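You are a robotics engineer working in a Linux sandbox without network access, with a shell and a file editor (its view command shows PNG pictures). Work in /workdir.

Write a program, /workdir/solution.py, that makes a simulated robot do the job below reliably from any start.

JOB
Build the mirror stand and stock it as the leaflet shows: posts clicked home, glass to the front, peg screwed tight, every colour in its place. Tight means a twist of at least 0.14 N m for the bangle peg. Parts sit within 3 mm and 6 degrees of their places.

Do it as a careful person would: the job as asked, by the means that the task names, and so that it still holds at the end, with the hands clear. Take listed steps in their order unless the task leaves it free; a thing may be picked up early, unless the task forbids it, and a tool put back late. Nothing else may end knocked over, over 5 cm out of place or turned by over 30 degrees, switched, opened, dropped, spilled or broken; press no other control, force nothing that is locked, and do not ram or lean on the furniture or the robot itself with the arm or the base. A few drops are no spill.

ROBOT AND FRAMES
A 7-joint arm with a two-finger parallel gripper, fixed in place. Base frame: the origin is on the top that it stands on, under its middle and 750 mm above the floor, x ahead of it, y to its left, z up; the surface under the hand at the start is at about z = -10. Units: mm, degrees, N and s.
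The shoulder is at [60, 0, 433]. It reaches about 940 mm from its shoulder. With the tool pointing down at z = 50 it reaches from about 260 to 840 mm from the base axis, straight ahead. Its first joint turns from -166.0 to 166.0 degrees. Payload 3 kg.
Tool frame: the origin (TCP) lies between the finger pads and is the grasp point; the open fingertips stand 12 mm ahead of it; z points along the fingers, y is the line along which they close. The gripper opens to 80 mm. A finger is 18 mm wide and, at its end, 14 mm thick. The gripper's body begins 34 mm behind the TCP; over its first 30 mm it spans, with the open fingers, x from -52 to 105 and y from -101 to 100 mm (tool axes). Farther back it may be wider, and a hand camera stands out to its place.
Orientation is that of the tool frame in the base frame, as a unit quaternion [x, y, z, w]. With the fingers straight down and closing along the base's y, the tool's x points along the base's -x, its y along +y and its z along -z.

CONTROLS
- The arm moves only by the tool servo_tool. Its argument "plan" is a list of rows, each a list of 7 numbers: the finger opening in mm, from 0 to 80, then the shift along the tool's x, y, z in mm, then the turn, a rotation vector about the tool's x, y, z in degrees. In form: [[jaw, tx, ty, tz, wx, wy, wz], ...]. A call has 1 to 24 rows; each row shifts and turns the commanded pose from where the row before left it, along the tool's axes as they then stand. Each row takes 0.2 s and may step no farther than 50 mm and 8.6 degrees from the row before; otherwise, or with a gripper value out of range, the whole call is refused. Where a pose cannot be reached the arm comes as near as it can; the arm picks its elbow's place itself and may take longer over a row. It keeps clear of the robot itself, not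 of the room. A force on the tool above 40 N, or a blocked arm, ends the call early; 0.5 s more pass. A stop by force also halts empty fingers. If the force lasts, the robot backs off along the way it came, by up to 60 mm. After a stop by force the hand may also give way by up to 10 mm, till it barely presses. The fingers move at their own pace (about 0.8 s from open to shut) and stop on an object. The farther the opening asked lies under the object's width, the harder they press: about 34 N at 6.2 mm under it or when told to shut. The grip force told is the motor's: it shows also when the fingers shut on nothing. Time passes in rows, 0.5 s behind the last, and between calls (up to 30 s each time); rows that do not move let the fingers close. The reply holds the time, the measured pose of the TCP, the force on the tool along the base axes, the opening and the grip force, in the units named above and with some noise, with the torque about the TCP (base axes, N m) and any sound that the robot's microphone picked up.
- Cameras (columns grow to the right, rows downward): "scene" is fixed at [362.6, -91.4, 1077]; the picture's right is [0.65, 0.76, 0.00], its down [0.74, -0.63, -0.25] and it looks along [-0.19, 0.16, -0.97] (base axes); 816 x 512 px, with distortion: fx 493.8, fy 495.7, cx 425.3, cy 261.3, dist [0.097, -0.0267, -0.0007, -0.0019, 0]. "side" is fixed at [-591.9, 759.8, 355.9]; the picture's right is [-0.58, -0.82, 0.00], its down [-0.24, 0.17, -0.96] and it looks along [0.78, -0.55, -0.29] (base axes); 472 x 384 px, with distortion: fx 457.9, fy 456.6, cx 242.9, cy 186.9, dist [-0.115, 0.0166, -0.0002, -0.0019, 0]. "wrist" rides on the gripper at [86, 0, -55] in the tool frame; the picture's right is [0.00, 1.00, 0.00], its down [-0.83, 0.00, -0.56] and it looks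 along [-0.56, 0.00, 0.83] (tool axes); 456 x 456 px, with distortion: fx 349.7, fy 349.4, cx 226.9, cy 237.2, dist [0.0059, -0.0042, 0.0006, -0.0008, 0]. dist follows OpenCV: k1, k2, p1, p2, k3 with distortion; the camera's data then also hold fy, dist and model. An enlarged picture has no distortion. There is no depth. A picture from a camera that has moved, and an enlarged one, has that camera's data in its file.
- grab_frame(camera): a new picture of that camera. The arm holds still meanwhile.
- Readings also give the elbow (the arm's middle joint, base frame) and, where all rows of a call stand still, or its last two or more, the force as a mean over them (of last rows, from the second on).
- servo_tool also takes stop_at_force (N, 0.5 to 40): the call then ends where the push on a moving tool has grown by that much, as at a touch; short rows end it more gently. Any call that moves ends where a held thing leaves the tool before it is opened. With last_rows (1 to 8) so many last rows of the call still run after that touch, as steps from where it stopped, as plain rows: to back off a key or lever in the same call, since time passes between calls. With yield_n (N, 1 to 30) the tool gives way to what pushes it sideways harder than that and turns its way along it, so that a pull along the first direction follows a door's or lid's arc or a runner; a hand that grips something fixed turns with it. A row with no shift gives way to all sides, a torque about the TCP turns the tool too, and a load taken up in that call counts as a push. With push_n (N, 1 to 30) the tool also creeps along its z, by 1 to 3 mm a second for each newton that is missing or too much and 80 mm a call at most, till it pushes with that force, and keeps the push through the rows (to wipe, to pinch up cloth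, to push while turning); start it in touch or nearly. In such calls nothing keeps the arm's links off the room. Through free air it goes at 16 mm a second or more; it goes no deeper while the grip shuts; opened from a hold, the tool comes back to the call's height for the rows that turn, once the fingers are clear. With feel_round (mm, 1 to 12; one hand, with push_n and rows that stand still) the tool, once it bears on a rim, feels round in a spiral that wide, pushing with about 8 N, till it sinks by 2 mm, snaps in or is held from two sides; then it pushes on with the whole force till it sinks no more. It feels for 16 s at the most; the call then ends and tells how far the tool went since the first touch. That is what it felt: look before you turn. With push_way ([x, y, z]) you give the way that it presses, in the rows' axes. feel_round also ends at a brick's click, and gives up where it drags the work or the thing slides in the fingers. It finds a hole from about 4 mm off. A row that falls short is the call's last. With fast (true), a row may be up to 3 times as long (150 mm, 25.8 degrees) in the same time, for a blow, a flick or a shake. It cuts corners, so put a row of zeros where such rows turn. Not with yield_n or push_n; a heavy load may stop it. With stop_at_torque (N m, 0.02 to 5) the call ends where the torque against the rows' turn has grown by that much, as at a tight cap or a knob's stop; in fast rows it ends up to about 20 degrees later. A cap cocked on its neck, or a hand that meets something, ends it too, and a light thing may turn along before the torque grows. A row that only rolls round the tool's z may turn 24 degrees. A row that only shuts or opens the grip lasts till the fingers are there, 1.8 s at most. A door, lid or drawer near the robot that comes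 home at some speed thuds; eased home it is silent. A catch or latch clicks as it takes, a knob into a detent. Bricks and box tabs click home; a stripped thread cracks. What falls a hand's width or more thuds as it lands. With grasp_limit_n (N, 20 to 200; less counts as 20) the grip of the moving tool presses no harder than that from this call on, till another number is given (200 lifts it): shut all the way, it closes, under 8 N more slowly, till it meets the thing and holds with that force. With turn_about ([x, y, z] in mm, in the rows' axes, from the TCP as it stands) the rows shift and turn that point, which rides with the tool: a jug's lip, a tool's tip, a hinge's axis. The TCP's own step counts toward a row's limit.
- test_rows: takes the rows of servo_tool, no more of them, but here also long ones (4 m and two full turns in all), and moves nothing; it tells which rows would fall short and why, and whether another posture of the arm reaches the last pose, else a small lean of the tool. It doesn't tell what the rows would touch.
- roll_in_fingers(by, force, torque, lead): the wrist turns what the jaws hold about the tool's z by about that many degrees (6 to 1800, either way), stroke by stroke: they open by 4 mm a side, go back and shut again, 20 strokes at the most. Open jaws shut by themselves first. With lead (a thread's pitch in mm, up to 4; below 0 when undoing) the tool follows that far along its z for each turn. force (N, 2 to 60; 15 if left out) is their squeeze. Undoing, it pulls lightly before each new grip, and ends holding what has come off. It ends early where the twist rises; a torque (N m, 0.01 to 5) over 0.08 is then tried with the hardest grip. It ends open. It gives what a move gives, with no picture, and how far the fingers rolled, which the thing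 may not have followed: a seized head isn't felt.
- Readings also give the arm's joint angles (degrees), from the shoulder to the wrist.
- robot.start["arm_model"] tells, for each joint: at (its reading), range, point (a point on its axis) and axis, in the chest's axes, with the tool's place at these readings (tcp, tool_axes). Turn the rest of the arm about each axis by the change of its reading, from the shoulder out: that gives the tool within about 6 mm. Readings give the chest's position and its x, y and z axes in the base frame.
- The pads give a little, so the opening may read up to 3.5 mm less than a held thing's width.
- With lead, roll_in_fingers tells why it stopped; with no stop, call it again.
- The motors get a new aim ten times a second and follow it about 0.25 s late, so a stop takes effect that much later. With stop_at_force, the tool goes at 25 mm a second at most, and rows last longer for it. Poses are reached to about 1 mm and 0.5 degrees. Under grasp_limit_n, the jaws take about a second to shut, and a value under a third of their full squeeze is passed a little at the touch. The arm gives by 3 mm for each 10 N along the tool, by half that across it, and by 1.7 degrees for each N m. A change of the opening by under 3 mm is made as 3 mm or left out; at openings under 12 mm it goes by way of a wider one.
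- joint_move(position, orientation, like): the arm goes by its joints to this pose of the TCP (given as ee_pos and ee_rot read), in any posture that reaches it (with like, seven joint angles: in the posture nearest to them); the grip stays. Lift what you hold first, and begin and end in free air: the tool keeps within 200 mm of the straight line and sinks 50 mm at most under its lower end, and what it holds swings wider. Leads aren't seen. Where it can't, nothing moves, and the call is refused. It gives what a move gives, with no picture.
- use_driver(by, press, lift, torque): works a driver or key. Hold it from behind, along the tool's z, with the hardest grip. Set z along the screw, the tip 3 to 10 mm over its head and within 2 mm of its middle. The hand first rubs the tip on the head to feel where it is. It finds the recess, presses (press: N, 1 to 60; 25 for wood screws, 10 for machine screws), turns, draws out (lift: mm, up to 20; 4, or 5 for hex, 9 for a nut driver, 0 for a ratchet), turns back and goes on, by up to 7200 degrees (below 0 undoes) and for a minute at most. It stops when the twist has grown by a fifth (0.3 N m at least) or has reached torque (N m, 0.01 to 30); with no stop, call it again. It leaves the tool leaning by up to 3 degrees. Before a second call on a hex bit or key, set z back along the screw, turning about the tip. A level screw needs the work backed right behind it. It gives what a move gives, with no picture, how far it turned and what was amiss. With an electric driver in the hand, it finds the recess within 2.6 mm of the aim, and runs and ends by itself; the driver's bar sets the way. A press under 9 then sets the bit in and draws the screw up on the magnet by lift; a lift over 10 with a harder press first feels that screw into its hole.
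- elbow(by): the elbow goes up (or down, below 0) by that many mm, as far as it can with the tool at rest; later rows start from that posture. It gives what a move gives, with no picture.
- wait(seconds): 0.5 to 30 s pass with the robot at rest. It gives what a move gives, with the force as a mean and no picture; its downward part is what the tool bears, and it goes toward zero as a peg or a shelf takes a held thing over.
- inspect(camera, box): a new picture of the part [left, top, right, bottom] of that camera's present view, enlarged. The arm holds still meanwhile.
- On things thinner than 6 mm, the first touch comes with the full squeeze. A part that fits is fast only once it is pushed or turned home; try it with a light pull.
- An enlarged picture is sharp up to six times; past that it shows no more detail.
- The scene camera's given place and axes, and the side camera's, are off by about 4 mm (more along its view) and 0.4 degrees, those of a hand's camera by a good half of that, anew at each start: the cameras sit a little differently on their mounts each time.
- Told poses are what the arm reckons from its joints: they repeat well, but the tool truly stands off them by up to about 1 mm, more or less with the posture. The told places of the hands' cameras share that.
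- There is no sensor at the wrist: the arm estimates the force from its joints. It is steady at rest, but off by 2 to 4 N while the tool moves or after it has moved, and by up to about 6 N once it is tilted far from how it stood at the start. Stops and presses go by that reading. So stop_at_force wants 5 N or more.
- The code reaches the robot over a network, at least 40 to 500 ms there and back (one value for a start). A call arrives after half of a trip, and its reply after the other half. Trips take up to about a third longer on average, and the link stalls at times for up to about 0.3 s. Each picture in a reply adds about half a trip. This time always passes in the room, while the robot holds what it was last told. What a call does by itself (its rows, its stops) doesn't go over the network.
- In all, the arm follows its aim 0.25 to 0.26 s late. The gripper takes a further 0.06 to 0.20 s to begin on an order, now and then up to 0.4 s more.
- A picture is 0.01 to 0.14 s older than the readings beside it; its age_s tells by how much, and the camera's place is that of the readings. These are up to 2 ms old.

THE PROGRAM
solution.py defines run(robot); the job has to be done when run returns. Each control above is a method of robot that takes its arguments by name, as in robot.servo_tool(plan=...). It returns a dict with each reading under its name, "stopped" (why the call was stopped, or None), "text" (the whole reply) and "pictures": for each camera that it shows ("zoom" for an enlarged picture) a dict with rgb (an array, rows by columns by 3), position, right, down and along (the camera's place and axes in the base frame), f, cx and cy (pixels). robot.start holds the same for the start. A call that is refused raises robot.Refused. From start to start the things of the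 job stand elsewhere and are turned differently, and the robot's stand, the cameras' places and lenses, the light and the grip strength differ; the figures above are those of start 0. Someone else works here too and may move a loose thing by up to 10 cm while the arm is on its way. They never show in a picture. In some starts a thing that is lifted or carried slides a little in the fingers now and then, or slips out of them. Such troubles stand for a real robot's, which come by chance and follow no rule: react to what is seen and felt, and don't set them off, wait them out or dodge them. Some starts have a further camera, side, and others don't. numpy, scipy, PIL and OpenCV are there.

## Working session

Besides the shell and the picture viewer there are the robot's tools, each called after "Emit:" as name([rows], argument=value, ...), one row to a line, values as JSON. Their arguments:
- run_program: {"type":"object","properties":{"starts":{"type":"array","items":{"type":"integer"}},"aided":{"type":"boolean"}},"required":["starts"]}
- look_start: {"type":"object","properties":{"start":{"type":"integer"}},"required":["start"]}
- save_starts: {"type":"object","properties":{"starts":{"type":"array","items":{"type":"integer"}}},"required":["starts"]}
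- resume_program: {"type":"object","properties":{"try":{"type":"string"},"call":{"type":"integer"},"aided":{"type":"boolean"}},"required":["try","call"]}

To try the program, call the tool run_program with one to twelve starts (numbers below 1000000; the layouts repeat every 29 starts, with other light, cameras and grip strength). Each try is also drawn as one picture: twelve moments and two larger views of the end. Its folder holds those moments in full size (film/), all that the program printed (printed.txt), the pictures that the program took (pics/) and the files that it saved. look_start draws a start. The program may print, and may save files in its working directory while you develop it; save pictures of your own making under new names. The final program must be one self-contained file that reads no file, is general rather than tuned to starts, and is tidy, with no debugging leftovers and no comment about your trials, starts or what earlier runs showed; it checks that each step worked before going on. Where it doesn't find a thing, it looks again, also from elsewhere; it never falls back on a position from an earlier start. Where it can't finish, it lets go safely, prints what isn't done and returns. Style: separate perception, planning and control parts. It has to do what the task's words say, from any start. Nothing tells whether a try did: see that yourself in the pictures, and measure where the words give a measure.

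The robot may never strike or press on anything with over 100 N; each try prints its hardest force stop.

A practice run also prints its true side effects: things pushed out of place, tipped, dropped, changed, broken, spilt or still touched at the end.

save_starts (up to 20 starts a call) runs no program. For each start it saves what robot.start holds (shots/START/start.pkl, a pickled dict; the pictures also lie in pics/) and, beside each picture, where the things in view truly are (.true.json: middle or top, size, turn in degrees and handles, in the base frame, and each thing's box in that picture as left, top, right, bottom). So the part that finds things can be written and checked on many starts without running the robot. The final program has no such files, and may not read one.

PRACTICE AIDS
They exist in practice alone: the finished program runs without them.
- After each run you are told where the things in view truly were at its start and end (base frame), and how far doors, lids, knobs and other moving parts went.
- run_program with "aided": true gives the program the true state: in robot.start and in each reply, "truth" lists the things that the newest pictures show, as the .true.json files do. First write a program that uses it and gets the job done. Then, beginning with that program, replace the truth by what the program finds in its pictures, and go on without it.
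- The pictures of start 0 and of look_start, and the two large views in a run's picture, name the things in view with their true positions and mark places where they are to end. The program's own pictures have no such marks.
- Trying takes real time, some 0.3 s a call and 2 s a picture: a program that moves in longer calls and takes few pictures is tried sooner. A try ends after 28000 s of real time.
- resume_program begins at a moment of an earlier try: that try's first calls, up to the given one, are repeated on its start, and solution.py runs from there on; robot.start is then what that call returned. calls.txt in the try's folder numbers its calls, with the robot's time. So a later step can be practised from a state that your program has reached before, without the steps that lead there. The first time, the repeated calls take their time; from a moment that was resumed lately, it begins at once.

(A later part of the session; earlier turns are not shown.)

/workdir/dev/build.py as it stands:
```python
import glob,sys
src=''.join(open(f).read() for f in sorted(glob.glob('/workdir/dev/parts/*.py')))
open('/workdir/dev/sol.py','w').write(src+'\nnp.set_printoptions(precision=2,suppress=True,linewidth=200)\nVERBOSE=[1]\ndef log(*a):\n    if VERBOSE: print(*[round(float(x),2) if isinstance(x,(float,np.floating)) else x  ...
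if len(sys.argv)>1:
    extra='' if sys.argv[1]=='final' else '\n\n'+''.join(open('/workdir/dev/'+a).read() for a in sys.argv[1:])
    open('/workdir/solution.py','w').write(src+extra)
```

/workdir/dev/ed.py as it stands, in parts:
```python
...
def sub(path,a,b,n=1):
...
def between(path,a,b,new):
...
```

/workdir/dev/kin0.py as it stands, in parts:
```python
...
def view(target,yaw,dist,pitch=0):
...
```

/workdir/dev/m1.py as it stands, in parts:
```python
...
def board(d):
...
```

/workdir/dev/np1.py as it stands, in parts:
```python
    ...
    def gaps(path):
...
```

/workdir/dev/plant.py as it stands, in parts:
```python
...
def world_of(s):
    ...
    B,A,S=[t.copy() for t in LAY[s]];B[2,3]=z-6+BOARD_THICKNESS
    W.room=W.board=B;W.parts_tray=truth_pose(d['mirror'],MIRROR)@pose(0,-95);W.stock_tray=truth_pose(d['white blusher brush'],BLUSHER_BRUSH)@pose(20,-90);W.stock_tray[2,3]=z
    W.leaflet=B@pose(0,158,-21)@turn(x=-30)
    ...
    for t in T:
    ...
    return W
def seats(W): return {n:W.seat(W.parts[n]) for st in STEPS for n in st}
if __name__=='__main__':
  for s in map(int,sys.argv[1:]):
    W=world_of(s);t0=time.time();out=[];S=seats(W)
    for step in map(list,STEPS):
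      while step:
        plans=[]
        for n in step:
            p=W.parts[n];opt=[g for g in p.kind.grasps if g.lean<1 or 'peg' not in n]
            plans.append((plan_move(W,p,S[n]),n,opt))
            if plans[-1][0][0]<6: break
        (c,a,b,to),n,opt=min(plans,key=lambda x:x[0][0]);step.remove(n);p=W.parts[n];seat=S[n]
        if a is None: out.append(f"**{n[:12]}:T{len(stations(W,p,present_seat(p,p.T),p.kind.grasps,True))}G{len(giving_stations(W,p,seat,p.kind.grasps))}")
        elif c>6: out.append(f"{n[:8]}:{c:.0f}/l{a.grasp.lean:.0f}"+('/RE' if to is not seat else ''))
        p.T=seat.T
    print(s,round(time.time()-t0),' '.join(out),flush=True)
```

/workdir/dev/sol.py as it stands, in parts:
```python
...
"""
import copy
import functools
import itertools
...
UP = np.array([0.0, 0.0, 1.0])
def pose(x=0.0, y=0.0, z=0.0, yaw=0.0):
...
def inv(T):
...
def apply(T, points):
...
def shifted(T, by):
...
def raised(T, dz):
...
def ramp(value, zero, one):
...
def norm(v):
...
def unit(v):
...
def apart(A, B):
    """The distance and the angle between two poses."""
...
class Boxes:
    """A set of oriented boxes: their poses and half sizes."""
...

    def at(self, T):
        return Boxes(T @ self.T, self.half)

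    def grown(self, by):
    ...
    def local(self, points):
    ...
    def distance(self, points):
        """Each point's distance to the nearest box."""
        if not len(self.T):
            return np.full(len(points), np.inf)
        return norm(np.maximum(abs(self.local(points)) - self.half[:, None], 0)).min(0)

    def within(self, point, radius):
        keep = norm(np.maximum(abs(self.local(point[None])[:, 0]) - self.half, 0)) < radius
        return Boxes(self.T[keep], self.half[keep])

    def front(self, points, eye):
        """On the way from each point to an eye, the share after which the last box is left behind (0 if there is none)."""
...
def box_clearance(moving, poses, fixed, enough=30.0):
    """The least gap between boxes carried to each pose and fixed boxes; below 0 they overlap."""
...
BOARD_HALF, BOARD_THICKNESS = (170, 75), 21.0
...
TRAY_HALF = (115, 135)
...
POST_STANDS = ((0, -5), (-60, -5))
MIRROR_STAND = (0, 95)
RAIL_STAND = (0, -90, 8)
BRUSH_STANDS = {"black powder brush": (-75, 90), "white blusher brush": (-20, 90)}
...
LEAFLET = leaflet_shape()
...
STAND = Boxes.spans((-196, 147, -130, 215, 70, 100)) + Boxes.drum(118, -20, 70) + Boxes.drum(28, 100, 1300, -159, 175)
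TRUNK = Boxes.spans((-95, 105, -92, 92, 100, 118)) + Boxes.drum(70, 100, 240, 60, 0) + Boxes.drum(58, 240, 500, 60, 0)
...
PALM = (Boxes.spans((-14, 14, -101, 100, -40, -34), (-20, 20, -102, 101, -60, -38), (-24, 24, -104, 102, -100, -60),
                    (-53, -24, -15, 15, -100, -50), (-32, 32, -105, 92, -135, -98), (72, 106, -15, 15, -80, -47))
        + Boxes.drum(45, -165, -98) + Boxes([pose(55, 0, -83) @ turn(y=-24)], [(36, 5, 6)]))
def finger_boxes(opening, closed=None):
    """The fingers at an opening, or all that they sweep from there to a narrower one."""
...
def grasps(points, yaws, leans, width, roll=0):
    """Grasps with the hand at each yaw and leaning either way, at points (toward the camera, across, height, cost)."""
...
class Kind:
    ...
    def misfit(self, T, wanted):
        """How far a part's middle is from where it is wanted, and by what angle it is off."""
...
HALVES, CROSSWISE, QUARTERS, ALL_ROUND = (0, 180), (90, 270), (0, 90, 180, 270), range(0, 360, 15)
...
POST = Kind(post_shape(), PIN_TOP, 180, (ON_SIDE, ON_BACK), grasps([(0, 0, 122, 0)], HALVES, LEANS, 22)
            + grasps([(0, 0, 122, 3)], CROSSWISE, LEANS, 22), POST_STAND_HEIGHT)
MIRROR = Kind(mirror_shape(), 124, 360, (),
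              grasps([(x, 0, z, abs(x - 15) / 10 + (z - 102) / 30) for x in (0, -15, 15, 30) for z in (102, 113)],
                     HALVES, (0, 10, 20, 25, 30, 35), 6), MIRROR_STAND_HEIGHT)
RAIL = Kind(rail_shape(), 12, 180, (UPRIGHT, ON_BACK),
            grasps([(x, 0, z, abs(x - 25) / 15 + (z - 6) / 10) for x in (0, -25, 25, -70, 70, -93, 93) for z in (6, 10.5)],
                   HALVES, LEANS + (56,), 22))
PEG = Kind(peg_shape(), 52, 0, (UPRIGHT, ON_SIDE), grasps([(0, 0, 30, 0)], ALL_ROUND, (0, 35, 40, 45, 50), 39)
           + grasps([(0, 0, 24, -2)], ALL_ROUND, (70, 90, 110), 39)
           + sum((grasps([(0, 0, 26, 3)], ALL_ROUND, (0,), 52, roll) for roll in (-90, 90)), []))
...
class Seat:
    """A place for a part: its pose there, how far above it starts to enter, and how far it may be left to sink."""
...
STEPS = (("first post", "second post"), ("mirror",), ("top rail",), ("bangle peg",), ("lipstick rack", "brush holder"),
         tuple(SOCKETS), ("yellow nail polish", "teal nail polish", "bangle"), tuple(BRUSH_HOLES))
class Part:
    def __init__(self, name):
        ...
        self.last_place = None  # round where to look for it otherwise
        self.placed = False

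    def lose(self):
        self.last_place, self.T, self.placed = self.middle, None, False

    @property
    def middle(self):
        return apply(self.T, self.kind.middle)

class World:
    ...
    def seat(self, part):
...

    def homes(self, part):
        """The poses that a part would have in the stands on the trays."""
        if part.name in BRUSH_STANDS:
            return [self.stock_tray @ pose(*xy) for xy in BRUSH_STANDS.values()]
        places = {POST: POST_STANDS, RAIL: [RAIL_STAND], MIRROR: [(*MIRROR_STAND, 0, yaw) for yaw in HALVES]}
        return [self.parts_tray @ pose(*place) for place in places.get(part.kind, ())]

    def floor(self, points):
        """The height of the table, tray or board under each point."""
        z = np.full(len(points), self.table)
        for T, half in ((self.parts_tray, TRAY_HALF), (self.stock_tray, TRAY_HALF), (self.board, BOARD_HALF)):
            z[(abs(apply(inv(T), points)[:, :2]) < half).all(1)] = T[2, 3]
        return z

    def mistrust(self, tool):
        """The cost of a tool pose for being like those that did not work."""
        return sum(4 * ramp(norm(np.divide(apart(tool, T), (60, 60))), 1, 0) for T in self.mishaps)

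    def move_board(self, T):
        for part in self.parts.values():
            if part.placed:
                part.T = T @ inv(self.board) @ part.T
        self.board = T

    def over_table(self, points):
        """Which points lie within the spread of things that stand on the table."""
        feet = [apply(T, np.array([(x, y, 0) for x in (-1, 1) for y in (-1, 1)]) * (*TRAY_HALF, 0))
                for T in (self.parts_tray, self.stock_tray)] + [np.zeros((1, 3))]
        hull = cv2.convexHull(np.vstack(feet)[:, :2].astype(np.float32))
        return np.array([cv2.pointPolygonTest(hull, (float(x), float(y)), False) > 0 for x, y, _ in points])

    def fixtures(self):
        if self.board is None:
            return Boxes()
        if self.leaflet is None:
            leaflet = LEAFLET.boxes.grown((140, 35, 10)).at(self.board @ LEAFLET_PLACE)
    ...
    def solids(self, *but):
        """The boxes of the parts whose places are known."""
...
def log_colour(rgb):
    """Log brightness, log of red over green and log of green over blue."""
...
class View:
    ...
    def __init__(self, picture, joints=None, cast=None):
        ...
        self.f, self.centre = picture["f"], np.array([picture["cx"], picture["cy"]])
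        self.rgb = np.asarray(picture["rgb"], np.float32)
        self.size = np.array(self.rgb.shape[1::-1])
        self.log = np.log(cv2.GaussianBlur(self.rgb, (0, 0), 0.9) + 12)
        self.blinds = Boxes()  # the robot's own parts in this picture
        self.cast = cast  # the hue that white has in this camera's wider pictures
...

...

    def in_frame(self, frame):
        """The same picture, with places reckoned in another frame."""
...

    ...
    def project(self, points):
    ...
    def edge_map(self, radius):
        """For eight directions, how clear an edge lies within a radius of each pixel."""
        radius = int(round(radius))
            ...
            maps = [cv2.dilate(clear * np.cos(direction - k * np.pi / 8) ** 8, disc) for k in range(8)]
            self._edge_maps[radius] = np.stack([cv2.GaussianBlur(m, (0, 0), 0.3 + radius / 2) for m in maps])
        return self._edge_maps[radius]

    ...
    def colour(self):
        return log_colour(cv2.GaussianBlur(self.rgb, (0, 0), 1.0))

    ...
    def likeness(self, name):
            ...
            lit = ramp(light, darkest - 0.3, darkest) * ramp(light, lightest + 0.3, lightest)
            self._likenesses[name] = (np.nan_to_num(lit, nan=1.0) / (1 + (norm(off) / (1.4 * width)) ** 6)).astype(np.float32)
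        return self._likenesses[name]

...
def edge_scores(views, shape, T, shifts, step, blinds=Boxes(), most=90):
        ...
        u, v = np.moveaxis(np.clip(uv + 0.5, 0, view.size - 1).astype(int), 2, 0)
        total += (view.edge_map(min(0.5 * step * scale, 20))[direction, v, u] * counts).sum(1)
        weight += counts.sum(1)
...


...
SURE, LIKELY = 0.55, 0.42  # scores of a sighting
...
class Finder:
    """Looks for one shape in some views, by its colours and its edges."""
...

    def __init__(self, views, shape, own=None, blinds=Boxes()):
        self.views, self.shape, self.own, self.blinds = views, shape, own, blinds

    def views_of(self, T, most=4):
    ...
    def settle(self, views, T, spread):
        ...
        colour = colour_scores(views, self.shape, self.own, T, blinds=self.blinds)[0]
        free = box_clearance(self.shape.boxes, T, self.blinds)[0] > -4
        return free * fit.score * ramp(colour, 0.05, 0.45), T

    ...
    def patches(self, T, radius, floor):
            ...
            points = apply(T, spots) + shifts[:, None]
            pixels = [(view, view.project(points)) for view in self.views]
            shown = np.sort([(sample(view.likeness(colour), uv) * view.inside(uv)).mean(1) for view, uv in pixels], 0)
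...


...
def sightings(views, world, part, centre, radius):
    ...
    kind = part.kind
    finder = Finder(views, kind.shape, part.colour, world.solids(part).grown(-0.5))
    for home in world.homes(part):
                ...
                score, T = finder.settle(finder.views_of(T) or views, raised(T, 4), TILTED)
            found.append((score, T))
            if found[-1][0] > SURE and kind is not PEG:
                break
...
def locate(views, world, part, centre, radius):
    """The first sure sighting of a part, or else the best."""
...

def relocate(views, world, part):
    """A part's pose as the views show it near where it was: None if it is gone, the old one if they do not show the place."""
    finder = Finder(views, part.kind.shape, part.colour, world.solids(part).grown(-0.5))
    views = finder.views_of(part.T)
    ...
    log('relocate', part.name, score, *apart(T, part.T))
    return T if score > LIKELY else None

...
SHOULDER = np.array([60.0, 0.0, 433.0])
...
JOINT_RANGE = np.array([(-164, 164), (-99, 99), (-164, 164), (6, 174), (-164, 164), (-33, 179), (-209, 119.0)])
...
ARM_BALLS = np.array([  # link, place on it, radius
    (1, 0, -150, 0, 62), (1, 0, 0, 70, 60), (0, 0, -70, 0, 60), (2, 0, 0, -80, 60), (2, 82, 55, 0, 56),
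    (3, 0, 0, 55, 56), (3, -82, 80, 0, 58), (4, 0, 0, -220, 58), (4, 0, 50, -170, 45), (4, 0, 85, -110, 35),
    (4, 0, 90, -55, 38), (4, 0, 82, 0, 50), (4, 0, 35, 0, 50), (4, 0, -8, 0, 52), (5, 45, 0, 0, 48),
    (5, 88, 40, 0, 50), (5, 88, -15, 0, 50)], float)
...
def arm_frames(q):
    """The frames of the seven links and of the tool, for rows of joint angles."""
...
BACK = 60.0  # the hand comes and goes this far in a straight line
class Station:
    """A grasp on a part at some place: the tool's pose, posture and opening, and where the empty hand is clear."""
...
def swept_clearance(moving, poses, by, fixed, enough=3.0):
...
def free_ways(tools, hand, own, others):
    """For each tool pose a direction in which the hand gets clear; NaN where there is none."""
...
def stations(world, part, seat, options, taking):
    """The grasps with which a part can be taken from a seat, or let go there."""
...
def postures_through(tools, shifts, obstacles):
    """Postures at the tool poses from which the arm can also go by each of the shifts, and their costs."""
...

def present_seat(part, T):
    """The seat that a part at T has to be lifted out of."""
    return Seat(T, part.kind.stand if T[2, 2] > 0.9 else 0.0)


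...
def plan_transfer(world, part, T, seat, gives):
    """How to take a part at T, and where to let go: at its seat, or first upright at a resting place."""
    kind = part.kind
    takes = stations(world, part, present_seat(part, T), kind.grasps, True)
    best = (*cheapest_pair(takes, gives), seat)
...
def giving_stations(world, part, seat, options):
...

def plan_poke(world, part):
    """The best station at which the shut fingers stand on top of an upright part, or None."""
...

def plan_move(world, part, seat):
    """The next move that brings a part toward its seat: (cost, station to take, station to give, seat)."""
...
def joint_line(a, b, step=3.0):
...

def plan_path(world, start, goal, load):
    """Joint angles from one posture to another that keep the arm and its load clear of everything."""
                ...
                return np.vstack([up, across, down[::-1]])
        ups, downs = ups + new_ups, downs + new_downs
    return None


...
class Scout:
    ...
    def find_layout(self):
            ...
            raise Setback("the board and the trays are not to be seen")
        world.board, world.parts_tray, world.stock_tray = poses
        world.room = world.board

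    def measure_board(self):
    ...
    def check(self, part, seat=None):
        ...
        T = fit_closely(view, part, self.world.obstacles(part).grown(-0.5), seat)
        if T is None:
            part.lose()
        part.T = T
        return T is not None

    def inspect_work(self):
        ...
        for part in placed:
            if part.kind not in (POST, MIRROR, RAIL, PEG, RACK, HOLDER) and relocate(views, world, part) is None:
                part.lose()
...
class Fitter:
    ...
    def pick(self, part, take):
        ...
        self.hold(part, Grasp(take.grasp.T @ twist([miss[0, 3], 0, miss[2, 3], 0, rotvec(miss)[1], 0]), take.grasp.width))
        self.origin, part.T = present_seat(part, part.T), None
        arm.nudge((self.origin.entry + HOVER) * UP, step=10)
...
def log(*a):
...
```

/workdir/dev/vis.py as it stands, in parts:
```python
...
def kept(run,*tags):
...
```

```bash
cd /workdir/dev; cat > mem.py <<'EOF'
from vis import *
import resource,time,sys
rss=lambda:resource.getrusage(resource.RUSAGE_SELF).ru_maxrss//1024
print(rss())
d=next(kept(sys.argv[1],'survey'));W,views=d['world'],d['views'];print(rss(),len(views),views[0].rgb.shape)
for part in W.parts.values():
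    t=time.process_time()
    c=(W.parts_tray if part.kind in (POST, MIRROR, RAIL, PEG) else W.stock_tray)[:3, 3]
    s,T=locate(views,W,part,c,330)
    if s>SURE: part.T=T
    print(part.name,round(s,2),round(time.process_time()-t,1),rss())
EOF
python3 mem.py 27.12; ls -la --time-style=full-iso ../runs/027_start12/{kept.pkl,printed.txt,calls.pkl}; dmesg 2>/dev/null | tail -3; cat /sys/fs/cgroup/memory.events /sys/fs/cgroup/memory.max /sys/fs/cgroup/memory.peak 2>/dev/null; free -m
```

```text
106
173 14 (456, 456, 3)
first post 0.68 0.4 211
second post 0.77 0.1 211
mirror 0.67 0.1 214
top rail 0.71 0.1 214
bangle peg 0.87 1.2 371
brush holder 0.81 1.1 445
lipstick rack 0.84 0.9 445
red lipstick 0.74 0.6 445
pink lipstick 0.75 0.7 445
orange lipstick 0.4 1.2 449
purple lipstick 0.77 0.6 454
teal nail polish 0.76 0.6 469
yellow nail polish 0.68 0.7 495
bangle 0.78 1.6 515
black powder brush 0.79 7.8 556
white blusher brush 0.61 0.2 556
-rw-r--r-- 1 agent agent  152700 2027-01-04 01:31:07.361335019 +0000 ../runs/027_start12/calls.pkl
-rw-r--r-- 1 agent agent 5484090 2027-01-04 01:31:08.417335069 +0000 ../runs/027_start12/kept.pkl
-rw-r--r-- 1 agent agent    1602 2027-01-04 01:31:29.597336082 +0000 ../runs/027_start12/printed.txt
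               total        used        free      shared  buff/cache   available
Mem:            3984         309        3486          13         411        3674
Swap:              0           0           0
```

```bash
cd /workdir/dev; grep -h "refused" ../runs/*/printed.txt | sed 's/  */ /g' | head -20; cat > r1.py <<'EOF'
from vis import *
np.set_printoptions(precision=0,suppress=True,linewidth=200)
import subprocess,re
for l in subprocess.getoutput('grep -h "] refused" ../runs/*/printed.txt').splitlines():
    m=re.findall(r'\[([^\]]*)\]',l)
    if len(m)<3: continue
    b,a=[np.array(x.split(),float) for x in m[1:3]]
    if len(b)<7: continue
    for q in (a,(a+b)/2,b):
        F=arm_frames(q);links=F[:,ARM_BALLS[:,0].astype(int)]
        balls=((links[...,:3,:3]@ARM_BALLS[:,1:4,None])[...,0]+links[...,:3,3])[0]
        print(q,F[0,7,:3,3],'stand',(STAND.distance(balls)-ARM_BALLS[:,4]).min().round(),'trunk',(TRUNK.distance(balls)-ARM_BALLS[:,4])[7:].min().round(),'fold',(norm(balls[:3,None]-balls[None,7:])-ARM_BALLS[:3,4:]-ARM_BALLS[7:,4]).min().round(),'palm',box_clearance(PALM,F[:,7],STAND+TRUNK,200.))
    print()
EOF
python3 r1.py; sed -n 497,506p ../runs/027_start3/calls.txt
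```

```text
ENDED joint_move was refused: it found no way there; nothing moved
Setback: joint_move was refused: it found no way there; nothing moved
Setback: joint_move was refused: it found no way there; nothing moved
[25] refused [ 5.24 -10.73 -0. 163.08 0. 27.66 5.24] [-53.2 -77.8 81.3 170. 79.5 79.4 -43.1]
JM back [ 5. -11. -0. 163. 0. 28. 5.] joint_move was refused: it found no way there; nothing moved
[493] refused [-96.38 28.47 106.27 171.97 -60.86 31.59 -54.89] [-109.6 48.2 126.8 171.7 -47.9 53.7 -61.6]
[494] refused [-83.79 20.2 93.31 170.77 -63.73 22.61 -52.08] [-103.6 22.1 116. 173.4 -51.2 25.4 -61.5]
[541] refused [-96.38 28.47 106.27 171.97 -60.86 31.59 -54.89] [-109.7 48.4 126.7 171.9 -48.2 53.5 -61.3]
[542] refused [-83.79 20.2 93.31 170.77 -63.73 22.61 -52.08] [-102.9 22.1 115.4 173.3 -50.6 25.8 -62. ]
[574] refused [-102.52 33.88 113.65 172.62 -57.25 37.38 -57.38] [-111.6 50.9 131.4 171.1 -43.9 57.1 -63.2]
[575] refused [-83.79 20.2 93.31 170.77 -63.73 22.61 -52.08] [-105.4 30.9 117.5 173.2 -53.5 34.5 -60.1]
[611] refused [-96.38 28.47 106.27 171.97 -60.86 31.59 -54.89] [-109.9 48.4 127. 172. -48.3 53.5 -61.2]
[612] refused [-83.79 20.2 93.31 170.77 -63.73 22.61 -52.08] [-105.2 20.8 118.5 173.6 -47.8 24.3 -63.7]
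[640] refused [-102.52 33.88 113.65 172.62 -57.25 37.38 -57.38] [-111.9 51.2 131.4 171.3 -44.2 57.2 -63.5]
[641] refused [-83.79 20.2 93.31 170.77 -63.73 22.61 -52.08] [-104.9 30.8 117.5 173. -52.8 34.7 -59.7]
[684] refused [-96.38 28.47 106.27 171.97 -60.86 31.59 -54.89] [-109.7 48.3 126.8 171.9 -48.3 53.5 -61.3]
[685] refused [-88.12 22.91 97.52 171.1 -63.45 25.56 -52.62] [-103.1 22.3 115.5 173.4 -51. 25.5 -61.6]
[717] refused [-103.46 25.36 108.66 156.75 -12.96 65.76 -75. ] [-78.8 -1.1 62.2 145.9 -0.4 68.6 -75.8]
[718] refused [-123.59 51.96 150.55 167.63 -25.77 62.94 -74.06] [ -53. -20. 65.1 155.6 26.9 70.7 -110.2]
[719] refused [-112. 46.53 129.33 172.23 -45.65 51.73 -63.33] [ 1.2 -52.4 29.5 167.7 25.6 62.6 -115.4]
[-53. -78.  81. 170.  80.  79. -43.] [340.  33. 250.] stand -7.0 trunk 112.0 fold 50.0 palm [104.]
[-24. -44.  41. 167.  40.  54. -19.] [370.  74. 335.] stand -11.0 trunk 117.0 fold 83.0 palm [143.]
[  5. -11.  -0. 163.   0.  28.   5.] [420.  33. 250.] stand 147.0 trunk 130.0 fold 92.0 palm [184.]

[-110.   48.  127.  172.  -48.   54.  -62.] [309. 137. 289.] stand 127.0 trunk 32.0 fold 38.0 palm [109.]
[-103.   38.  117.  172.  -54.   43.  -58.] [310. 143. 245.] stand 131.0 trunk 26.0 fold 15.0 palm [113.]
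[-96.  28. 106. 172. -61.  32. -55.] [308. 137. 209.] stand 136.0 trunk 25.0 fold -7.0 palm [107.]

[-104.   22.  116.  173.  -51.   25.  -62.] [308. 138. 209.] stand 131.0 trunk 28.0 fold 14.0 palm [107.]
[-94.  21. 105. 172. -57.  24. -57.] [308. 139. 197.] stand 138.0 trunk 30.0 fold -4.0 palm [107.]
[-84.  20.  93. 171. -64.  23. -52.] [308. 137. 184.] stand 147.0 trunk 36.0 fold -17.0 palm [106.]

[-110.   48.  127.  172.  -48.   54.  -61.] [308. 138. 289.] stand 127.0 trunk 30.0 fold 37.0 palm [109.]
[-103.   38.  116.  172.  -55.   43.  -58.] [309. 143. 245.] stand 131.0 trunk 25.0 fold 15.0 palm [112.]
[-96.  28. 106. 172. -61.  32. -55.] [308. 137. 209.] stand 136.0 trunk 25.0 fold -7.0 palm [107.]

[-103.   22.  115.  173.  -51.   26.  -62.] [307. 137. 208.] stand 131.0 trunk 29.0 fold 14.0 palm [107.]
[-93.  21. 104. 172. -57.  24. -57.] [308. 139. 196.] stand 138.0 trunk 31.0 fold -3.0 palm [107.]
[-84.  20.  93. 171. -64.  23. -52.] [308. 137. 184.] stand 147.0 trunk 36.0 fold -17.0 palm [106.]

[-112.   51.  131.  171.  -44.   57.  -63.] [308. 138. 309.] stand 126.0 trunk 39.0 fold 52.0 palm [108.]
[-107.   42.  123.  172.  -51.   47.  -60.] [311. 141. 266.] stand 129.0 trunk 29.0 fold 28.0 palm [113.]
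[-103.   34.  114.  173.  -57.   37.  -57.] [308. 137. 229.] stand 132.0 trunk 21.0 fold 5.0 palm [108.]

[-105.   31.  118.  173.  -54.   34.  -60.] [308. 137. 228.] stand 130.0 trunk 21.0 fold 13.0 palm [107.]
[-95.  26. 105. 172. -59.  29. -56.] [306. 141. 204.] stand 137.0 trunk 27.0 fold -4.0 palm [107.]
[-84.  20.  93. 171. -64.  23. -52.] [308. 137. 184.] stand 147.0 trunk 36.0 fold -17.0 palm [106.]

[-110.   48.  127.  172.  -48.   54.  -61.] [308. 137. 289.] stand 127.0 trunk 30.0 fold 37.0 palm [108.]
[-103.   38.  117.  172.  -55.   43.  -58.] [309. 143. 245.] stand 131.0 trunk 25.0 fold 15.0 palm [112.]
[-96.  28. 106. 172. -61.  32. -55.] [308. 137. 209.] stand 136.0 trunk 25.0 fold -7.0 palm [107.]

[-105.   21.  118.  174.  -48.   24.  -64.] [308. 138. 209.] stand 130.0 trunk 32.0 fold 21.0 palm [108.]
[-94.  20. 106. 172. -56.  23. -58.] [309. 140. 197.] stand 137.0 trunk 31.0 fold -0.0 palm [108.]
[-84.  20.  93. 171. -64.  23. -52.] [308. 137. 184.] stand 147.0 trunk 36.0 fold -17.0 palm [106.]

[-112.   51.  131.  171.  -44.   57.  -64.] [308. 137. 308.] stand 126.0 trunk 37.0 fold 51.0 palm [108.]
[-107.   43.  123.  172.  -51.   47.  -60.] [310. 141. 266.] stand 129.0 trunk 29.0 fold 28.0 palm [112.]
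[-103.   34.  114.  173.  -57.   37.  -57.] [308. 137. 229.] stand 132.0 trunk 21.0 fold 5.0 palm [108.]

[-105.   31.  118.  173.  -53.   35.  -60.] [308. 139. 228.] stand 130.0 trunk 23.0 fold 15.0 palm [108.]
[-94.  26. 105. 172. -58.  29. -56.] [306. 141. 204.] stand 138.0 trunk 28.0 fold -3.0 palm [107.]
[-84.  20.  93. 171. -64.  23. -52.] [308. 137. 184.] stand 147.0 trunk 36.0 fold -17.0 palm [106.]

[-110.   48.  127.  172.  -48.   54.  -61.] [308. 137. 289.] stand 127.0 trunk 30.0 fold 37.0 palm [109.]
[-103.   38.  117.  172.  -55.   43.  -58.] [309. 143. 245.] stand 131.0 trunk 25.0 fold 15.0 palm [112.]
[-96.  28. 106. 172. -61.  32. -55.] [308. 137. 209.] stand 136.0 trunk 25.0 fold -7.0 palm [107.]

[-103.   22.  116.  173.  -51.   26.  -62.] [307. 138. 209.] stand 131.0 trunk 28.0 fold 14.0 palm [107.]
[-96.  23. 107. 172. -57.  26. -57.] [308. 139. 201.] stand 136.0 trunk 28.0 fold -2.0 palm [107.]
[-88.  23.  98. 171. -63.  26. -53.] [308. 137. 191.] stand 143.0 trunk 32.0 fold -15.0 palm [106.]

[-79.  -1.  62. 146.  -0.  69. -76.] [368. -96. 260.] stand 152.0 trunk 183.0 fold 135.0 palm [189.]
[-91.  12.  85. 151.  -7.  67. -75.] [338.  -4. 231.] stand 140.0 trunk 167.0 fold 122.0 palm [153.]
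[-103.   25.  109.  157.  -13.   66.  -75.] [321.  73. 258.] stand 131.0 trunk 147.0 fold 108.0 palm [141.]

[ -53.  -20.   65.  156.   27.   71. -110.] [322.  72. 258.] stand 113.0 trunk 153.0 fold 111.0 palm [142.]
[-88.  16. 108. 162.   1.  67. -92.] [232. 123. 232.] stand 143.0 trunk 136.0 fold 96.0 palm [93.]
[-124.   52.  151.  168.  -26.   63.  -74.] [308. 137. 369.] stand 122.0 trunk 85.0 fold 80.0 palm [119.]

[   1.  -52.   30.  168.   26.   63. -115.] [310. 136. 371.] stand 7.0 trunk 106.0 fold 79.0 palm [119.]
[-55.  -3.  79. 170. -10.  57. -89.] [205.  27. 183.] stand 179.0 trunk 104.0 fold 55.0 palm [31.]
[-112.   47.  129.  172.  -46.   52.  -63.] [308. 137. 289.] stand 126.0 trunk 33.0 fold 43.0 palm [108.]

[   2.  -40.   36.  174.   32.   44. -117.] [310. 138. 290.] stand 11.0 trunk 88.0 fold 63.0 palm [111.]
[-47.  -6.  71. 173. -14.  38. -86.] [252.  42. 164.] stand 168.0 trunk 90.0 fold 35.0 palm [39.]
[-96.  28. 106. 172. -61.  32. -55.] [308. 137. 209.] stand 136.0 trunk 25.0 fold -7.0 palm [107.]

[  -3.  -39.   44.  174.   39.   42. -121.] [311. 138. 276.] stand -4.0 trunk 92.0 fold 61.0 palm [111.]
[-46.  -8.  71. 172. -12.  34. -87.] [273.  50. 168.] stand 159.0 trunk 93.0 fold 41.0 palm [55.]
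[-88.  23.  98. 171. -63.  26. -53.] [308. 137. 191.] stand 143.0 trunk 32.0 fold -15.0 palm [106.]

[ -97.    1.   86.  150.    8.   66. -110.] [358. -31. 240.] stand 135.0 trunk 172.0 fold 125.0 palm [163.]
[-105.   18.  107.  153.   -1.   68.  -99.] [334.  64. 262.] stand 130.0 trunk 160.0 fold 117.0 palm [154.]
[-113.   35.  128.  157.  -10.   70.  -88.] [321. 120. 327.] stand 126.0 trunk 150.0 fold 109.0 palm [144.]

[ -42.  -40.   58.  154.   39.   86. -135.] [322. 120. 329.] stand 38.0 trunk 159.0 fold 116.0 palm [144.]
[ -83.    7.  107.  157.    9.   79. -105.] [215. 125. 253.] stand 148.0 trunk 148.0 fold 107.0 palm [97.]
[-123.   55.  155.  161.  -21.   73.  -75.] [308. 137. 429.] stand 122.0 trunk 129.0 fold 98.0 palm [119.]

[   1.  -56.   25.  161.   21.   73. -115.] [310. 136. 431.] stand 10.0 trunk 143.0 fold 98.0 palm [120.]
[-61.  -2.  88. 164.  -2.  68. -94.] [208.  57. 206.] stand 172.0 trunk 126.0 fold 88.0 palm [59.]
[-124.   52.  151.  168.  -26.   63.  -74.] [308. 137. 369.] stand 122.0 trunk 85.0 fold 80.0 palm [119.]

[   2.  -52.   28.  168.   25.   62. -115.] [310. 137. 370.] stand 12.0 trunk 106.0 fold 79.0 palm [119.]
[-55.  -3.  79. 170. -10.  57. -89.] [205.  27. 183.] stand 180.0 trunk 104.0 fold 55.0 palm [31.]
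[-112.   47.  129.  172.  -46.   52.  -63.] [308. 137. 289.] stand 126.0 trunk 33.0 fold 43.0 palm [108.]

[   2.  -40.   36.  174.   32.   45. -117.] [310. 137. 290.] stand 10.0 trunk 88.0 fold 63.0 palm [110.]
[-47.  -6.  71. 173. -14.  38. -86.] [252.  40. 164.] stand 168.0 trunk 90.0 fold 36.0 palm [39.]
[-96.  28. 106. 172. -61.  32. -55.] [308. 137. 209.] stand 136.0 trunk 25.0 fold -7.0 palm [107.]

[  -3.  -39.   43.  174.   39.   43. -120.] [309. 138. 277.] stand -4.0 trunk 92.0 fold 62.0 palm [110.]
[-43.  -9.  68. 172. -13.  33. -86.] [285.  49. 173.] stand 153.0 trunk 93.0 fold 41.0 palm [63.]
[-84.  20.  93. 171. -64.  23. -52.] [308. 137. 184.] stand 147.0 trunk 36.0 fold -17.0 palm [106.]

[-110.   48.  127.  172.  -48.   54.  -61.] [308. 137. 289.] stand 127.0 trunk 32.0 fold 38.0 palm [109.]
[-103.   38.  116.  172.  -54.   43.  -58.] [309. 143. 245.] stand 131.0 trunk 26.0 fold 15.0 palm [113.]
[-96.  28. 106. 172. -61.  32. -55.] [308. 137. 209.] stand 136.0 trunk 25.0 fold -7.0 palm [107.]

[-103.   22.  116.  173.  -52.   25.  -61.] [308. 139. 209.] stand 131.0 trunk 27.0 fold 12.0 palm [107.]
[-93.  21. 105. 172. -58.  24. -56.] [308. 140. 197.] stand 138.0 trunk 30.0 fold -4.0 palm [107.]
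[-84.  20.  93. 171. -64.  23. -52.] [308. 137. 184.] stand 147.0 trunk 36.0 fold -17.0 palm [106.]

[-112.   51.  131.  171.  -44.   57.  -64.] [307. 137. 309.] stand 126.0 trunk 38.0 fold 51.0 palm [108.]
[-107.   43.  122.  172.  -51.   47.  -60.] [310. 141. 266.] stand 129.0 trunk 29.0 fold 28.0 palm [112.]
[-103.   34.  114.  173.  -57.   37.  -57.] [308. 137. 229.] stand 132.0 trunk 21.0 fold 5.0 palm [108.]

[-106.   31.  118.  173.  -53.   35.  -60.] [308. 138. 229.] stand 130.0 trunk 21.0 fold 13.0 palm [107.]
[-95.  26. 106. 172. -59.  29. -56.] [306. 141. 204.] stand 137.0 trunk 27.0 fold -4.0 palm [107.]
[-84.  20.  93. 171. -64.  23. -52.] [308. 137. 184.] stand 147.0 trunk 36.0 fold -17.0 palm [106.]

[119.   3. -35. 137. -84.  11. -16.] [ 75. 554. 340.] stand 95.0 trunk 180.0 fold 146.0 palm [200.]
[ 129.    7.  -46.  140. -105.   -2.  -16.] [ 41. 503. 291.] stand 77.0 trunk 173.0 fold 141.0 palm [200.]
[ 139.   10.  -58.  142. -126.  -15.  -16.] [ 31. 421. 251.] stand 58.0 trunk 174.0 fold 135.0 palm [167.]

[116.  -1. -34. 161. -53.  -4. -94.] [ 31. 421. 252.] stand 114.0 trunk 97.0 fold 90.0 palm [168.]
[ 133.    7.  -52.  153. -103.  -18.  -55.] [-12. 379. 238.] stand 76.0 trunk 115.0 fold 74.0 palm [138.]
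[ 150.   15.  -70.  145. -153.  -32.  -16.] [ 69. 294. 239.] stand 33.0 trunk 182.0 fold 125.0 palm [124.]

[ 126.  -27.  -50.  173.  -41.   32. -138.] [ 68. 294. 240.] stand 112.0 trunk 43.0 fold 50.0 palm [115.]
[129.  -1. -58. 161. -85.   2. -95.] [ 94. 368. 221.] stand 129.0 trunk 70.0 fold 32.0 palm [153.]
[ 132.   24.  -66.  150. -129.  -29.  -52.] [118. 282. 189.] stand 35.0 trunk 149.0 fold 97.0 palm [123.]

497 869.5 s joint_move
498 871.4 s joint_move
499 873.4 s joint_move
500 875.5 s joint_move
501 878.3 s servo_tool
502 880.5 s servo_tool
503 881.9 s servo_tool
504 882.9 s servo_tool
505 883.1 s test_rows
506 883.5 s test_rows
```

```bash
cd /workdir/dev && python3 - <<'EOF'
from ed import *
sub('10','''    def at(self, T):
        return Boxes(T @ self.T, self.half)
''','''    def __getitem__(self, which):
        return Boxes(self.T[which], self.half[which])

    def at(self, T):
        return Boxes(T @ self.T, self.half)
''')
sub('10','''        if not len(self.T):
            return np.full(len(points), np.inf)
        return norm(np.maximum(abs(self.local(points)) - self.half[:, None], 0)).min(0)
''','''        batches = np.array_split(points, 1 + len(points) // 2000)
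        return np.concatenate([norm(np.maximum(abs(self.local(batch)) - self.half[:, None], 0)).min(0, initial=np.inf)
                               for batch in batches])
''')
sub('10','''        keep = norm(np.maximum(abs(self.local(point[None])[:, 0]) - self.half, 0)) < radius
        return Boxes(self.T[keep], self.half[keep])
''','''        return self[norm(np.maximum(abs(self.local(point[None])[:, 0]) - self.half, 0)) < radius]
''')
# memory
sub('30','''        self.rgb = np.asarray(picture["rgb"], np.float32)
        self.size = np.array(self.rgb.shape[1::-1])
        self.log = np.log(cv2.GaussianBlur(self.rgb, (0, 0), 0.9) + 12)
''','''        self.rgb = np.asarray(picture["rgb"])
        self.size = np.array(self.rgb.shape[1::-1])
        self.log = np.log(self.blurred(0.9) + 12)
''')
sub('30','''    def in_frame(self, frame):''','''    def blurred(self, sigma):
        return cv2.GaussianBlur(self.rgb.astype(np.float32), (0, 0), sigma)

    def in_frame(self, frame):''')
sub('30','log_colour(cv2.GaussianBlur(self.rgb, (0, 0), 1.0))','log_colour(self.blurred(1.0))')
sub('30','''        """For eight directions, how clear an edge lies within a radius of each pixel."""''','''        """For eight directions, how clear an edge lies within a radius of each pixel, from 0 to 255."""''')
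sub('30','''np.stack([cv2.GaussianBlur(m, (0, 0), 0.3 + radius / 2) for m in maps])''','''np.uint8([255 * cv2.GaussianBlur(m, (0, 0), 0.3 + radius / 2) for m in maps])''')
sub('30','''[direction, v, u] * counts).sum(1)''','''[direction, v, u] * counts).sum(1) / 255''')
sub('30','''            self._likenesses[name] = (np''','''            if len(self._likenesses) > 3:
                self._likenesses.clear()
            self._likenesses[name] = (np''')
sub('34','pixels = [(view, view.project(points)) for view in self.views]','pixels = ((view, view.project(points)) for view in self.views)')
# seats as homes
sub('34','''own=None, blinds=Boxes()):
        self.views, self.shape, self.own, self.blinds = views, shape, own, blinds
''','''own=None, blinds=Boxes(), seat=None):
        self.views, self.shape, self.own, self.blinds, self.seat = views, shape, own, blinds, seat

    @classmethod
    def of(cls, part, views, world):
        return cls(views, part.kind.shape, part.colour, world.solids(part).grown(-0.5), world.seat(part).T)
''')
sub('34','''        free = box_clearance(self.shape.boxes, T, self.blinds)[0] > -4
''','''        seated = self.seat is not None and apart(T, self.seat)[0] < 6 and T[2, 2] > 0.9
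        free = seated or box_clearance(self.shape.boxes, T, self.blinds)[0] > -4
''')
sub('34','finder = Finder(views, kind.shape, part.colour, world.solids(part).grown(-0.5))','finder = Finder.of(part, views, world)')
sub('34','finder = Finder(views, part.kind.shape, part.colour, world.solids(part).grown(-0.5))','finder = Finder.of(part, views, world)')
sub('34','def relocate(views, world, part):','def relocate(views, world, part, least=LIKELY):')
sub('34','return T if score > LIKELY else None','return T if score > least else None')
sub('34','''            found.append((score, T))
''','''            found.append((score and score * part.credit(T), T))
''')
sub('20','''        self.placed = False

    def lose(self):''','''        self.placed = False
        self.missed_at = []  # places where a close look did not show it

    def credit(self, T):
        """How far a sighting is to be believed."""
        return 0.75 ** sum(norm(apply(T, self.kind.middle) - place) < 25 for place in self.missed_at)

    def lose(self):''')
between('20','    def homes(self, part):','    def mistrust(self','''    def homes(self, part):
        """The poses that a part would have in the stands on the trays and, once it has been taken, in its seat."""
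        places = {POST: POST_STANDS, RAIL: [RAIL_STAND], MIRROR: [(*MIRROR_STAND, 0, yaw) for yaw in HALVES]}
        homes = [self.parts_tray @ pose(*place) for place in places.get(part.kind, ())]
        homes += [self.stock_tray @ pose(*xy) for xy in BRUSH_STANDS.values() if part.name in BRUSH_STANDS]
        return [self.seat(part).T] * part.taken + homes

    @property
    def tops(self):
        return (self.parts_tray, TRAY_HALF), (self.stock_tray, TRAY_HALF), (self.board, BOARD_HALF)

    def floor(self, points):
        """The height of the table, tray or board under each point."""
        z = np.full(len(points), self.table)
        for T, half in self.tops:
            z[(abs(apply(inv(T), points)[:, :2]) < half).all(1)] = T[2, 3]
        return z

    def riders(self, T):
        """A thing's pose and, for a tray or the board, the poses of the parts on it."""
        return [T] + [part.T for top, half in self.tops if top is T for part in self.parts.values()
                      if part.T is not None and (abs(apply(inv(T), part.middle)[:2]) < half).all()]

    def slide(self, T, by):
        for rider in self.riders(T):
            rider[:3, 3] += by

    @contextlib.contextmanager
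    def supposing(self, T, by):
        """The world as it would be with the thing at a pose slid along."""
        self.slide(T, by)
        yield
        self.slide(T, -by)

''')
sub('20','''        self.placed = False
        self.missed_at''','''        self.taken = self.placed = False
        self.missed_at''')
sub('10','import copy\n','import contextlib\nimport copy\n')
sub('20','for x in (0, -25, 25, -70, 70, -93, 93)','for x in (0, -25, 25, -70, 70)')
sub('62','''        world.board, world.parts_tray, world.stock_tray = poses
        world.room = world.board
''','''        world.board, world.parts_tray, world.stock_tray = poses
        world.room = world.board.copy()
''')
sub('62','''        world.room = world.board
        for tray''','''        world.room = world.board.copy()
        for tray''')
sub('62','''        if T is None:
            part.lose()
''','''        if T is None:
            part.missed_at.append(part.middle)
            part.lose()
''')
sub('62','relocate(views, world, part) is None:','relocate(views, world, part, 0.3) is None:')
sub('64','self.origin, part.T = present_seat(part, part.T), None','self.origin, part.T, part.taken = present_seat(part, part.T), None, True')
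EOF
cat ed.py; cat parts/32_layout.py | grep -n "rgb"
```

```text
import glob
def _find(path,a):
    cands=[path] if '/' in path else glob.glob(f'/workdir/dev/parts/{path}*')+sorted(glob.glob('/workdir/dev/parts/*.py'))
    for p in cands:
        s=open(p).read()
        if a in s: return p,s
    print('!!! NOT FOUND',path,repr(a[:90]));return None,None
def sub(path,a,b,n=1):
    p,s=_find(path,a)
    if p: open(p,'w').write(s.replace(a,b) if n==0 else s.replace(a,b,n))
def between(path,a,b,new):
    p,s=_find(path,a)
    if not p: return
    i=s.index(a);j=len(s) if b is None else s.find(b,i+1)
    if j<0: print('!!! END NOT FOUND',path,repr(b));return
    open(p,'w').write(s[:i]+new+s[j:])
```

```bash
cd /workdir/dev && cat > parts/54_slide.py <<'EOF'


class Slide:
    """Fingertips that press on the thing at a pose and take it along by a level shift."""

    def __init__(self, T, by, station):
        self.T, self.by, self.station = T, by, station


def tiptoes(opening):
    """The tool poses at which the fingertips stand on the origin."""
    for way in grasps([(0, 0, 0, 0)], ALL_ROUND, (0, 10, 20, 32), opening):
        corners = finger_boxes(opening).at(way.T).corners()
        yield shifted(way.T, -corners[corners[:, 2] < corners[:, 2].min() + 0.01].mean(0))


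def plan_press(world, points, opening=0.0, by=np.zeros(3), fixed=Boxes()):
    """The best station at which the fingertips stand on one of the points and can go on past fixed boxes, or None."""
    obstacles, hand = world.obstacles(), PALM + finger_boxes(opening)
    near, fixed = ((boxes + STAND).within(points.mean(0), 500) for boxes in (obstacles, fixed))
    tools = np.array([shifted(tip, point + 2 * UP) for tip in tiptoes(opening) for point in points])
    palm = np.minimum(box_clearance(PALM, tools, near, 15.0), swept_clearance(PALM, tools, by, fixed, 15.0))
    k = np.flatnonzero(palm > 5)
    k = k[np.minimum(box_clearance(hand, tools[k], near), swept_clearance(hand, tools[k], by, fixed)) > 1]
    ways = free_ways(tools[k], hand, Boxes(), near + fixed.at(pose(*-by)))
    k, ways = k[~np.isnan(ways[:, 0])], ways[~np.isnan(ways[:, 0])]
    if not len(k):
        return None
    q, cost = postures_through(tools[k], (ways * BACK, by, by + ways * BACK), obstacles)
    cost += 1.5 * ramp(palm[k], 15, 3) ** 2 + 2 * norm(tools[k, :2, 2]) + k % len(points) / 8
    best = (cost + [world.mistrust(T) for T in tools[k]]).argmin()
    if np.isinf(cost[best]):
        return None
    return Station(None, raised(tools[k[best]], -2), 0.0, opening, ways[best], q[best], cost[best])


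def sort_out(world, T):
    """The boxes that go along when the thing at a pose slides, and those that stay."""
    boxes = world.obstacles()
    with world.supposing(T, 10 * unit(np.array([1e-3, 0, 0])) / 1000):
        moves = abs(world.obstacles().T - boxes.T).max((1, 2)) > 1e-3
    return boxes[moves], boxes[~moves]


def slides_freely(world, T, by):
    moving, fixed = sort_out(world, T)
    fixed, lifted = fixed + STAND, [pose(z=2.5)]
    return swept_clearance(moving, lifted, 1.1 * by, fixed)[0] > min(1, box_clearance(moving, lifted, fixed)[0] - 0.3)


def plan_slide(world, T, by, part=None):
    """How to slide a part, or else the tray or board at a pose; None if the hand cannot."""
    if part is None:
        points = apply(T, [(x, y, 0) for x in (0, 45, -45) for y in (20, 46, -44)])
    else:
        boxes, middle = part.kind.shape.boxes, part.kind.middle
        half = np.ptp(boxes.corners(), axis=0) / 2
        points = apply(T, middle + np.outer((0, 0.4, -0.4, 0.85, -0.85), half * (half == half.max())))
        points += np.outer(boxes.at(T).front(points, part.middle + 1e5 * UP), 1e5 * UP)
    station = plan_press(world, points, 0.0 if part else 56.0, by, sort_out(world, T)[1])
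    return station and Slide(T, by, station)


def plan_board_slide(world):
    """How to push the board back a little if it is too near the robot for the hand to work; else None."""
    if norm((world.board[:3, 3] - SHOULDER)[:2]) < 315:
        for length, yaw in itertools.product((37, 28, 18), (0, 20, -20)):
            by = length * (world.board @ pose(yaw=yaw))[:3, 1]
            if slides_freely(world, world.board, by) and (slide := plan_slide(world, world.board, by)):
                return slide
    return None


def plan_freeing(world, part, seat):
    """A slide, of a part or of the tray under it, after which the hand can take the part; None if there is none."""
    gives = giving_stations(world, part, seat, part.kind.grasps)
    round_about = [pose(yaw=a)[:3, 0] for a in range(0, 360, 20)]
    lengthwise = np.outer((1, -1), unit(part.T[:3, 2] * (1, 1, 0)))
    options = [(tray, way, None) for tray in (world.parts_tray, world.stock_tray)
               if any(T is part.T for T in world.riders(tray)) for way in round_about]
    if np.ptp(part.kind.shape.boxes.at(part.T).corners()[:, 2]) < 50 and not (options and part.kind is RAIL):
        options += [(part.T, way, part) for way in (lengthwise if part.kind.round and part.T[2, 2] < 0.5 else round_about)]
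    for length in (25, 45, 65, 85, 105, 130) if gives else ():
        hopeful = []
        for T, way, alone in options:
            if slides_freely(world, T, length * way):
                with world.supposing(T, (length - 8) * way):
                    if not alone or world.over_table([part.middle])[0]:
                        hopeful.append((plan_transfer(world, part, part.T, seat, gives)[0][0], T, length * way, alone))
        for cost, *option in sorted(hopeful, key=lambda item: item[0]):
            if np.isfinite(cost) and (slide := plan_slide(world, *option)):
                return slide
    return None
EOF
python3 - <<'EOF'
from ed import *
sub('54','world.supposing(T, 10 * unit(np.array([1e-3, 0, 0])) / 1000)','world.supposing(T, np.array([0.01, 0, 0]))')
between('52','def plan_poke','def plan_move','')
sub('20','''for T in (self.parts_tray, self.stock_tray)] + [np.zeros((1, 3))]''','''for T in (self.parts_tray, self.stock_tray, pose())]
        feet += [] if self.leaflet is None else [LEAFLET.boxes.at(self.leaflet).corners()[:8]]''')
sub('52','''def present_seat(part, T):
    """The seat that a part at T has to be lifted out of."""
    return Seat(T, part.kind.stand if T[2, 2] > 0.9 else 0.0)
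''','''def present_seat(world, part, T):
    """The seat that a part at T has to be lifted out of."""
    return Seat(T, world.depth_in_seat(part, T) or part.kind.stand * (T[2, 2] > 0.9))
''')
sub('52','present_seat(part, T), kind','present_seat(world, part, T), kind')
sub('64','present_seat(part, part.T)','present_seat(self.world, part, part.T)')
sub('20','''    def homes(self, part):''','''    def depth_in_seat(self, part, T):
        """How far a part at T has entered its seat; 0 if it is elsewhere."""
        seat = self.seat(part)
        off = apply(inv(seat.T), T[:3, 3])
        return max(0.0, seat.entry - off[2]) * (norm(off[:2]) < 4.5 and part.kind.misfit(T, seat.T)[1] < 10)

    def homes(self, part):''')
sub('52','''        ups, downs = ups + new_ups, downs + new_downs
    return None
''','''        ups, downs = ups + new_ups, downs + new_downs
    return wander([path for _, path in ups] or [start[None]], [path for _, path in downs] or [goal[None]], gaps)
''')
sub('52','''def plan_path(world''','''def wander(ups, downs, gaps):
    """Lets two sets of paths grow toward random postures till two of them join; None if they do not."""
    random, sides = np.random.default_rng(0), (ups, downs)
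    ends = np.array([ups[0][0], downs[0][0]])
    least = min(10, gaps(ups[-1][-1])[0] - 0.7, gaps(downs[-1][-1])[0] - 0.7)

    def grow(paths, toward):
        path = min(paths, key=lambda path: norm(path[-1] - toward))
        line = joint_line(path[-1], toward, 1.5)
        free = np.cumprod(gaps(line) > least).sum()
        paths.append(np.vstack([path, line if free == len(line) else line[:2 * free // 3]]))
        return free == len(line)

    for n in range(300):
        between = random.uniform(*np.sort(ends, 0)) - (0, 25, 0, 15, 0, -20, 0)
        grow(sides[n % 2], np.clip(between + random.normal(0, 25, 7), *(JOINT_RANGE + (8, -8)).T))
        if grow(sides[1 - n % 2], sides[n % 2][-1][-1]):
            return np.vstack([ups[-1], downs[-1][::-1]])
    return None


def plan_path(world''')
EOF
python3 - <<'EOF'
s=open('/workdir/dev/plant.py').read()
i=s.index("if __name__")
s=s[:i]+'''if __name__=='__main__':
  for s in map(int,sys.argv[1:]):
    W=world_of(s);t0=time.time();out=[]
    sl=plan_board_slide(W)
    if sl: W.slide(sl.T,sl.by);out.append(f'B{norm(sl.by):.0f}/{sl.station.cost:.0f}')
    for step in map(list,STEPS):
      while step:
        plans=[]
        for n in step:
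            p=W.parts[n];seat=W.seat(p)
            plans.append((plan_move(W,p,seat),n,seat))
            if plans[-1][0][0]<6: break
        (c,a,b,to),n,seat=min(plans,key=lambda x:x[0][0]);step.remove(n);p=W.parts[n]
        if a is None:
            t1=time.time();sl=plan_freeing(W,p,seat)
            if sl:
                W.slide(sl.T,sl.by);out.append(f"[{'part' if sl.T is p.T else 'tray'} {n[:8]} {norm(sl.by):.0f}mm c{sl.station.cost:.0f} {time.time()-t1:.0f}s]");c,a,b,to=plan_move(W,p,seat)
        if a is None: out.append(f"**{n[:12]}:T{len(stations(W,p,present_seat(W,p,p.T),p.kind.grasps,True))}G{len(giving_stations(W,p,seat,p.kind.grasps))}")
        elif c>6: out.append(f"{n[:8]}:{c:.0f}/l{a.grasp.lean:.0f}"+('/RE' if to is not seat else ''))
        p.T=seat.T;p.placed=True
    print(s,round(time.time()-t0),' '.join(out),flush=True)
'''
s=s.replace("W.room=W.board=B;","W.board=B;W.room=B.copy();")
open('/workdir/dev/plant.py','w').write(s)
EOF
cat pl.sh; python3 build.py; python3 np1.py 27.2 27.8 27.17 | grep " b " | awk '{print $(NF-1),$NF}' | tr '\n' ' '; bash pl.sh 13 14 22 35 36 7 20 4 25 28 33 34 19 0
```

```text
cd /workdir/dev; python3 build.py; export OMP_NUM_THREADS=1 OPENBLAS_NUM_THREADS=1
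a=("$@"); n=${#a[@]}; h=$((n/2))
(python3 plant.py ${a[@]:0:$h} > /tmp/a.txt 2>&1 &  python3 plant.py ${a[@]:$h} > /tmp/b.txt 2>&1; wait); cat /tmp/a.txt /tmp/b.txt | awk 'NF>2'
True 3.0 True 3.5 True 2.4 True 2.8 True 2.9 True 3.5 True 2.5 True 2.1 True 2.5 13 9 [tray top rail 65mm c0 1s] top rail:9/l50
14 10 [tray top rail 105mm c0 3s] bangle:7/l15
22 11 [tray top rail 85mm c0 1s] black po:12/l90/RE
35 12 B37/0 [part top rail 45mm c1 1s] **top rail:T0G162
36 11 B37/0 **top rail:T0G159
7 13 B37/0 [part top rail 25mm c0 1s] **top rail:T0G162 orange l:13/l50/RE black po:8/l90
20 34 [tray bangle p 85mm c0 18s] bangle p:11/l40/RE **black powder:T0G55
4 13 B18/0 lipstick:6/l0 **black powder:T0G51
25 13 bangle p:10/l40/RE lipstick:6/l5 **black powder:T0G67
28 16 B37/0 brush ho:6/l30 [tray black po 45mm c0 4s]
33 14 B18/0 **black powder:T0G53
34 11 B37/1 bangle p:11/l40/RE
19 16 B37/0 lipstick:7/l0 [tray black po 45mm c0 5s] black po:7/l90
0 10 B37/0 lipstick:7/l0 pink lip:7/l22
```

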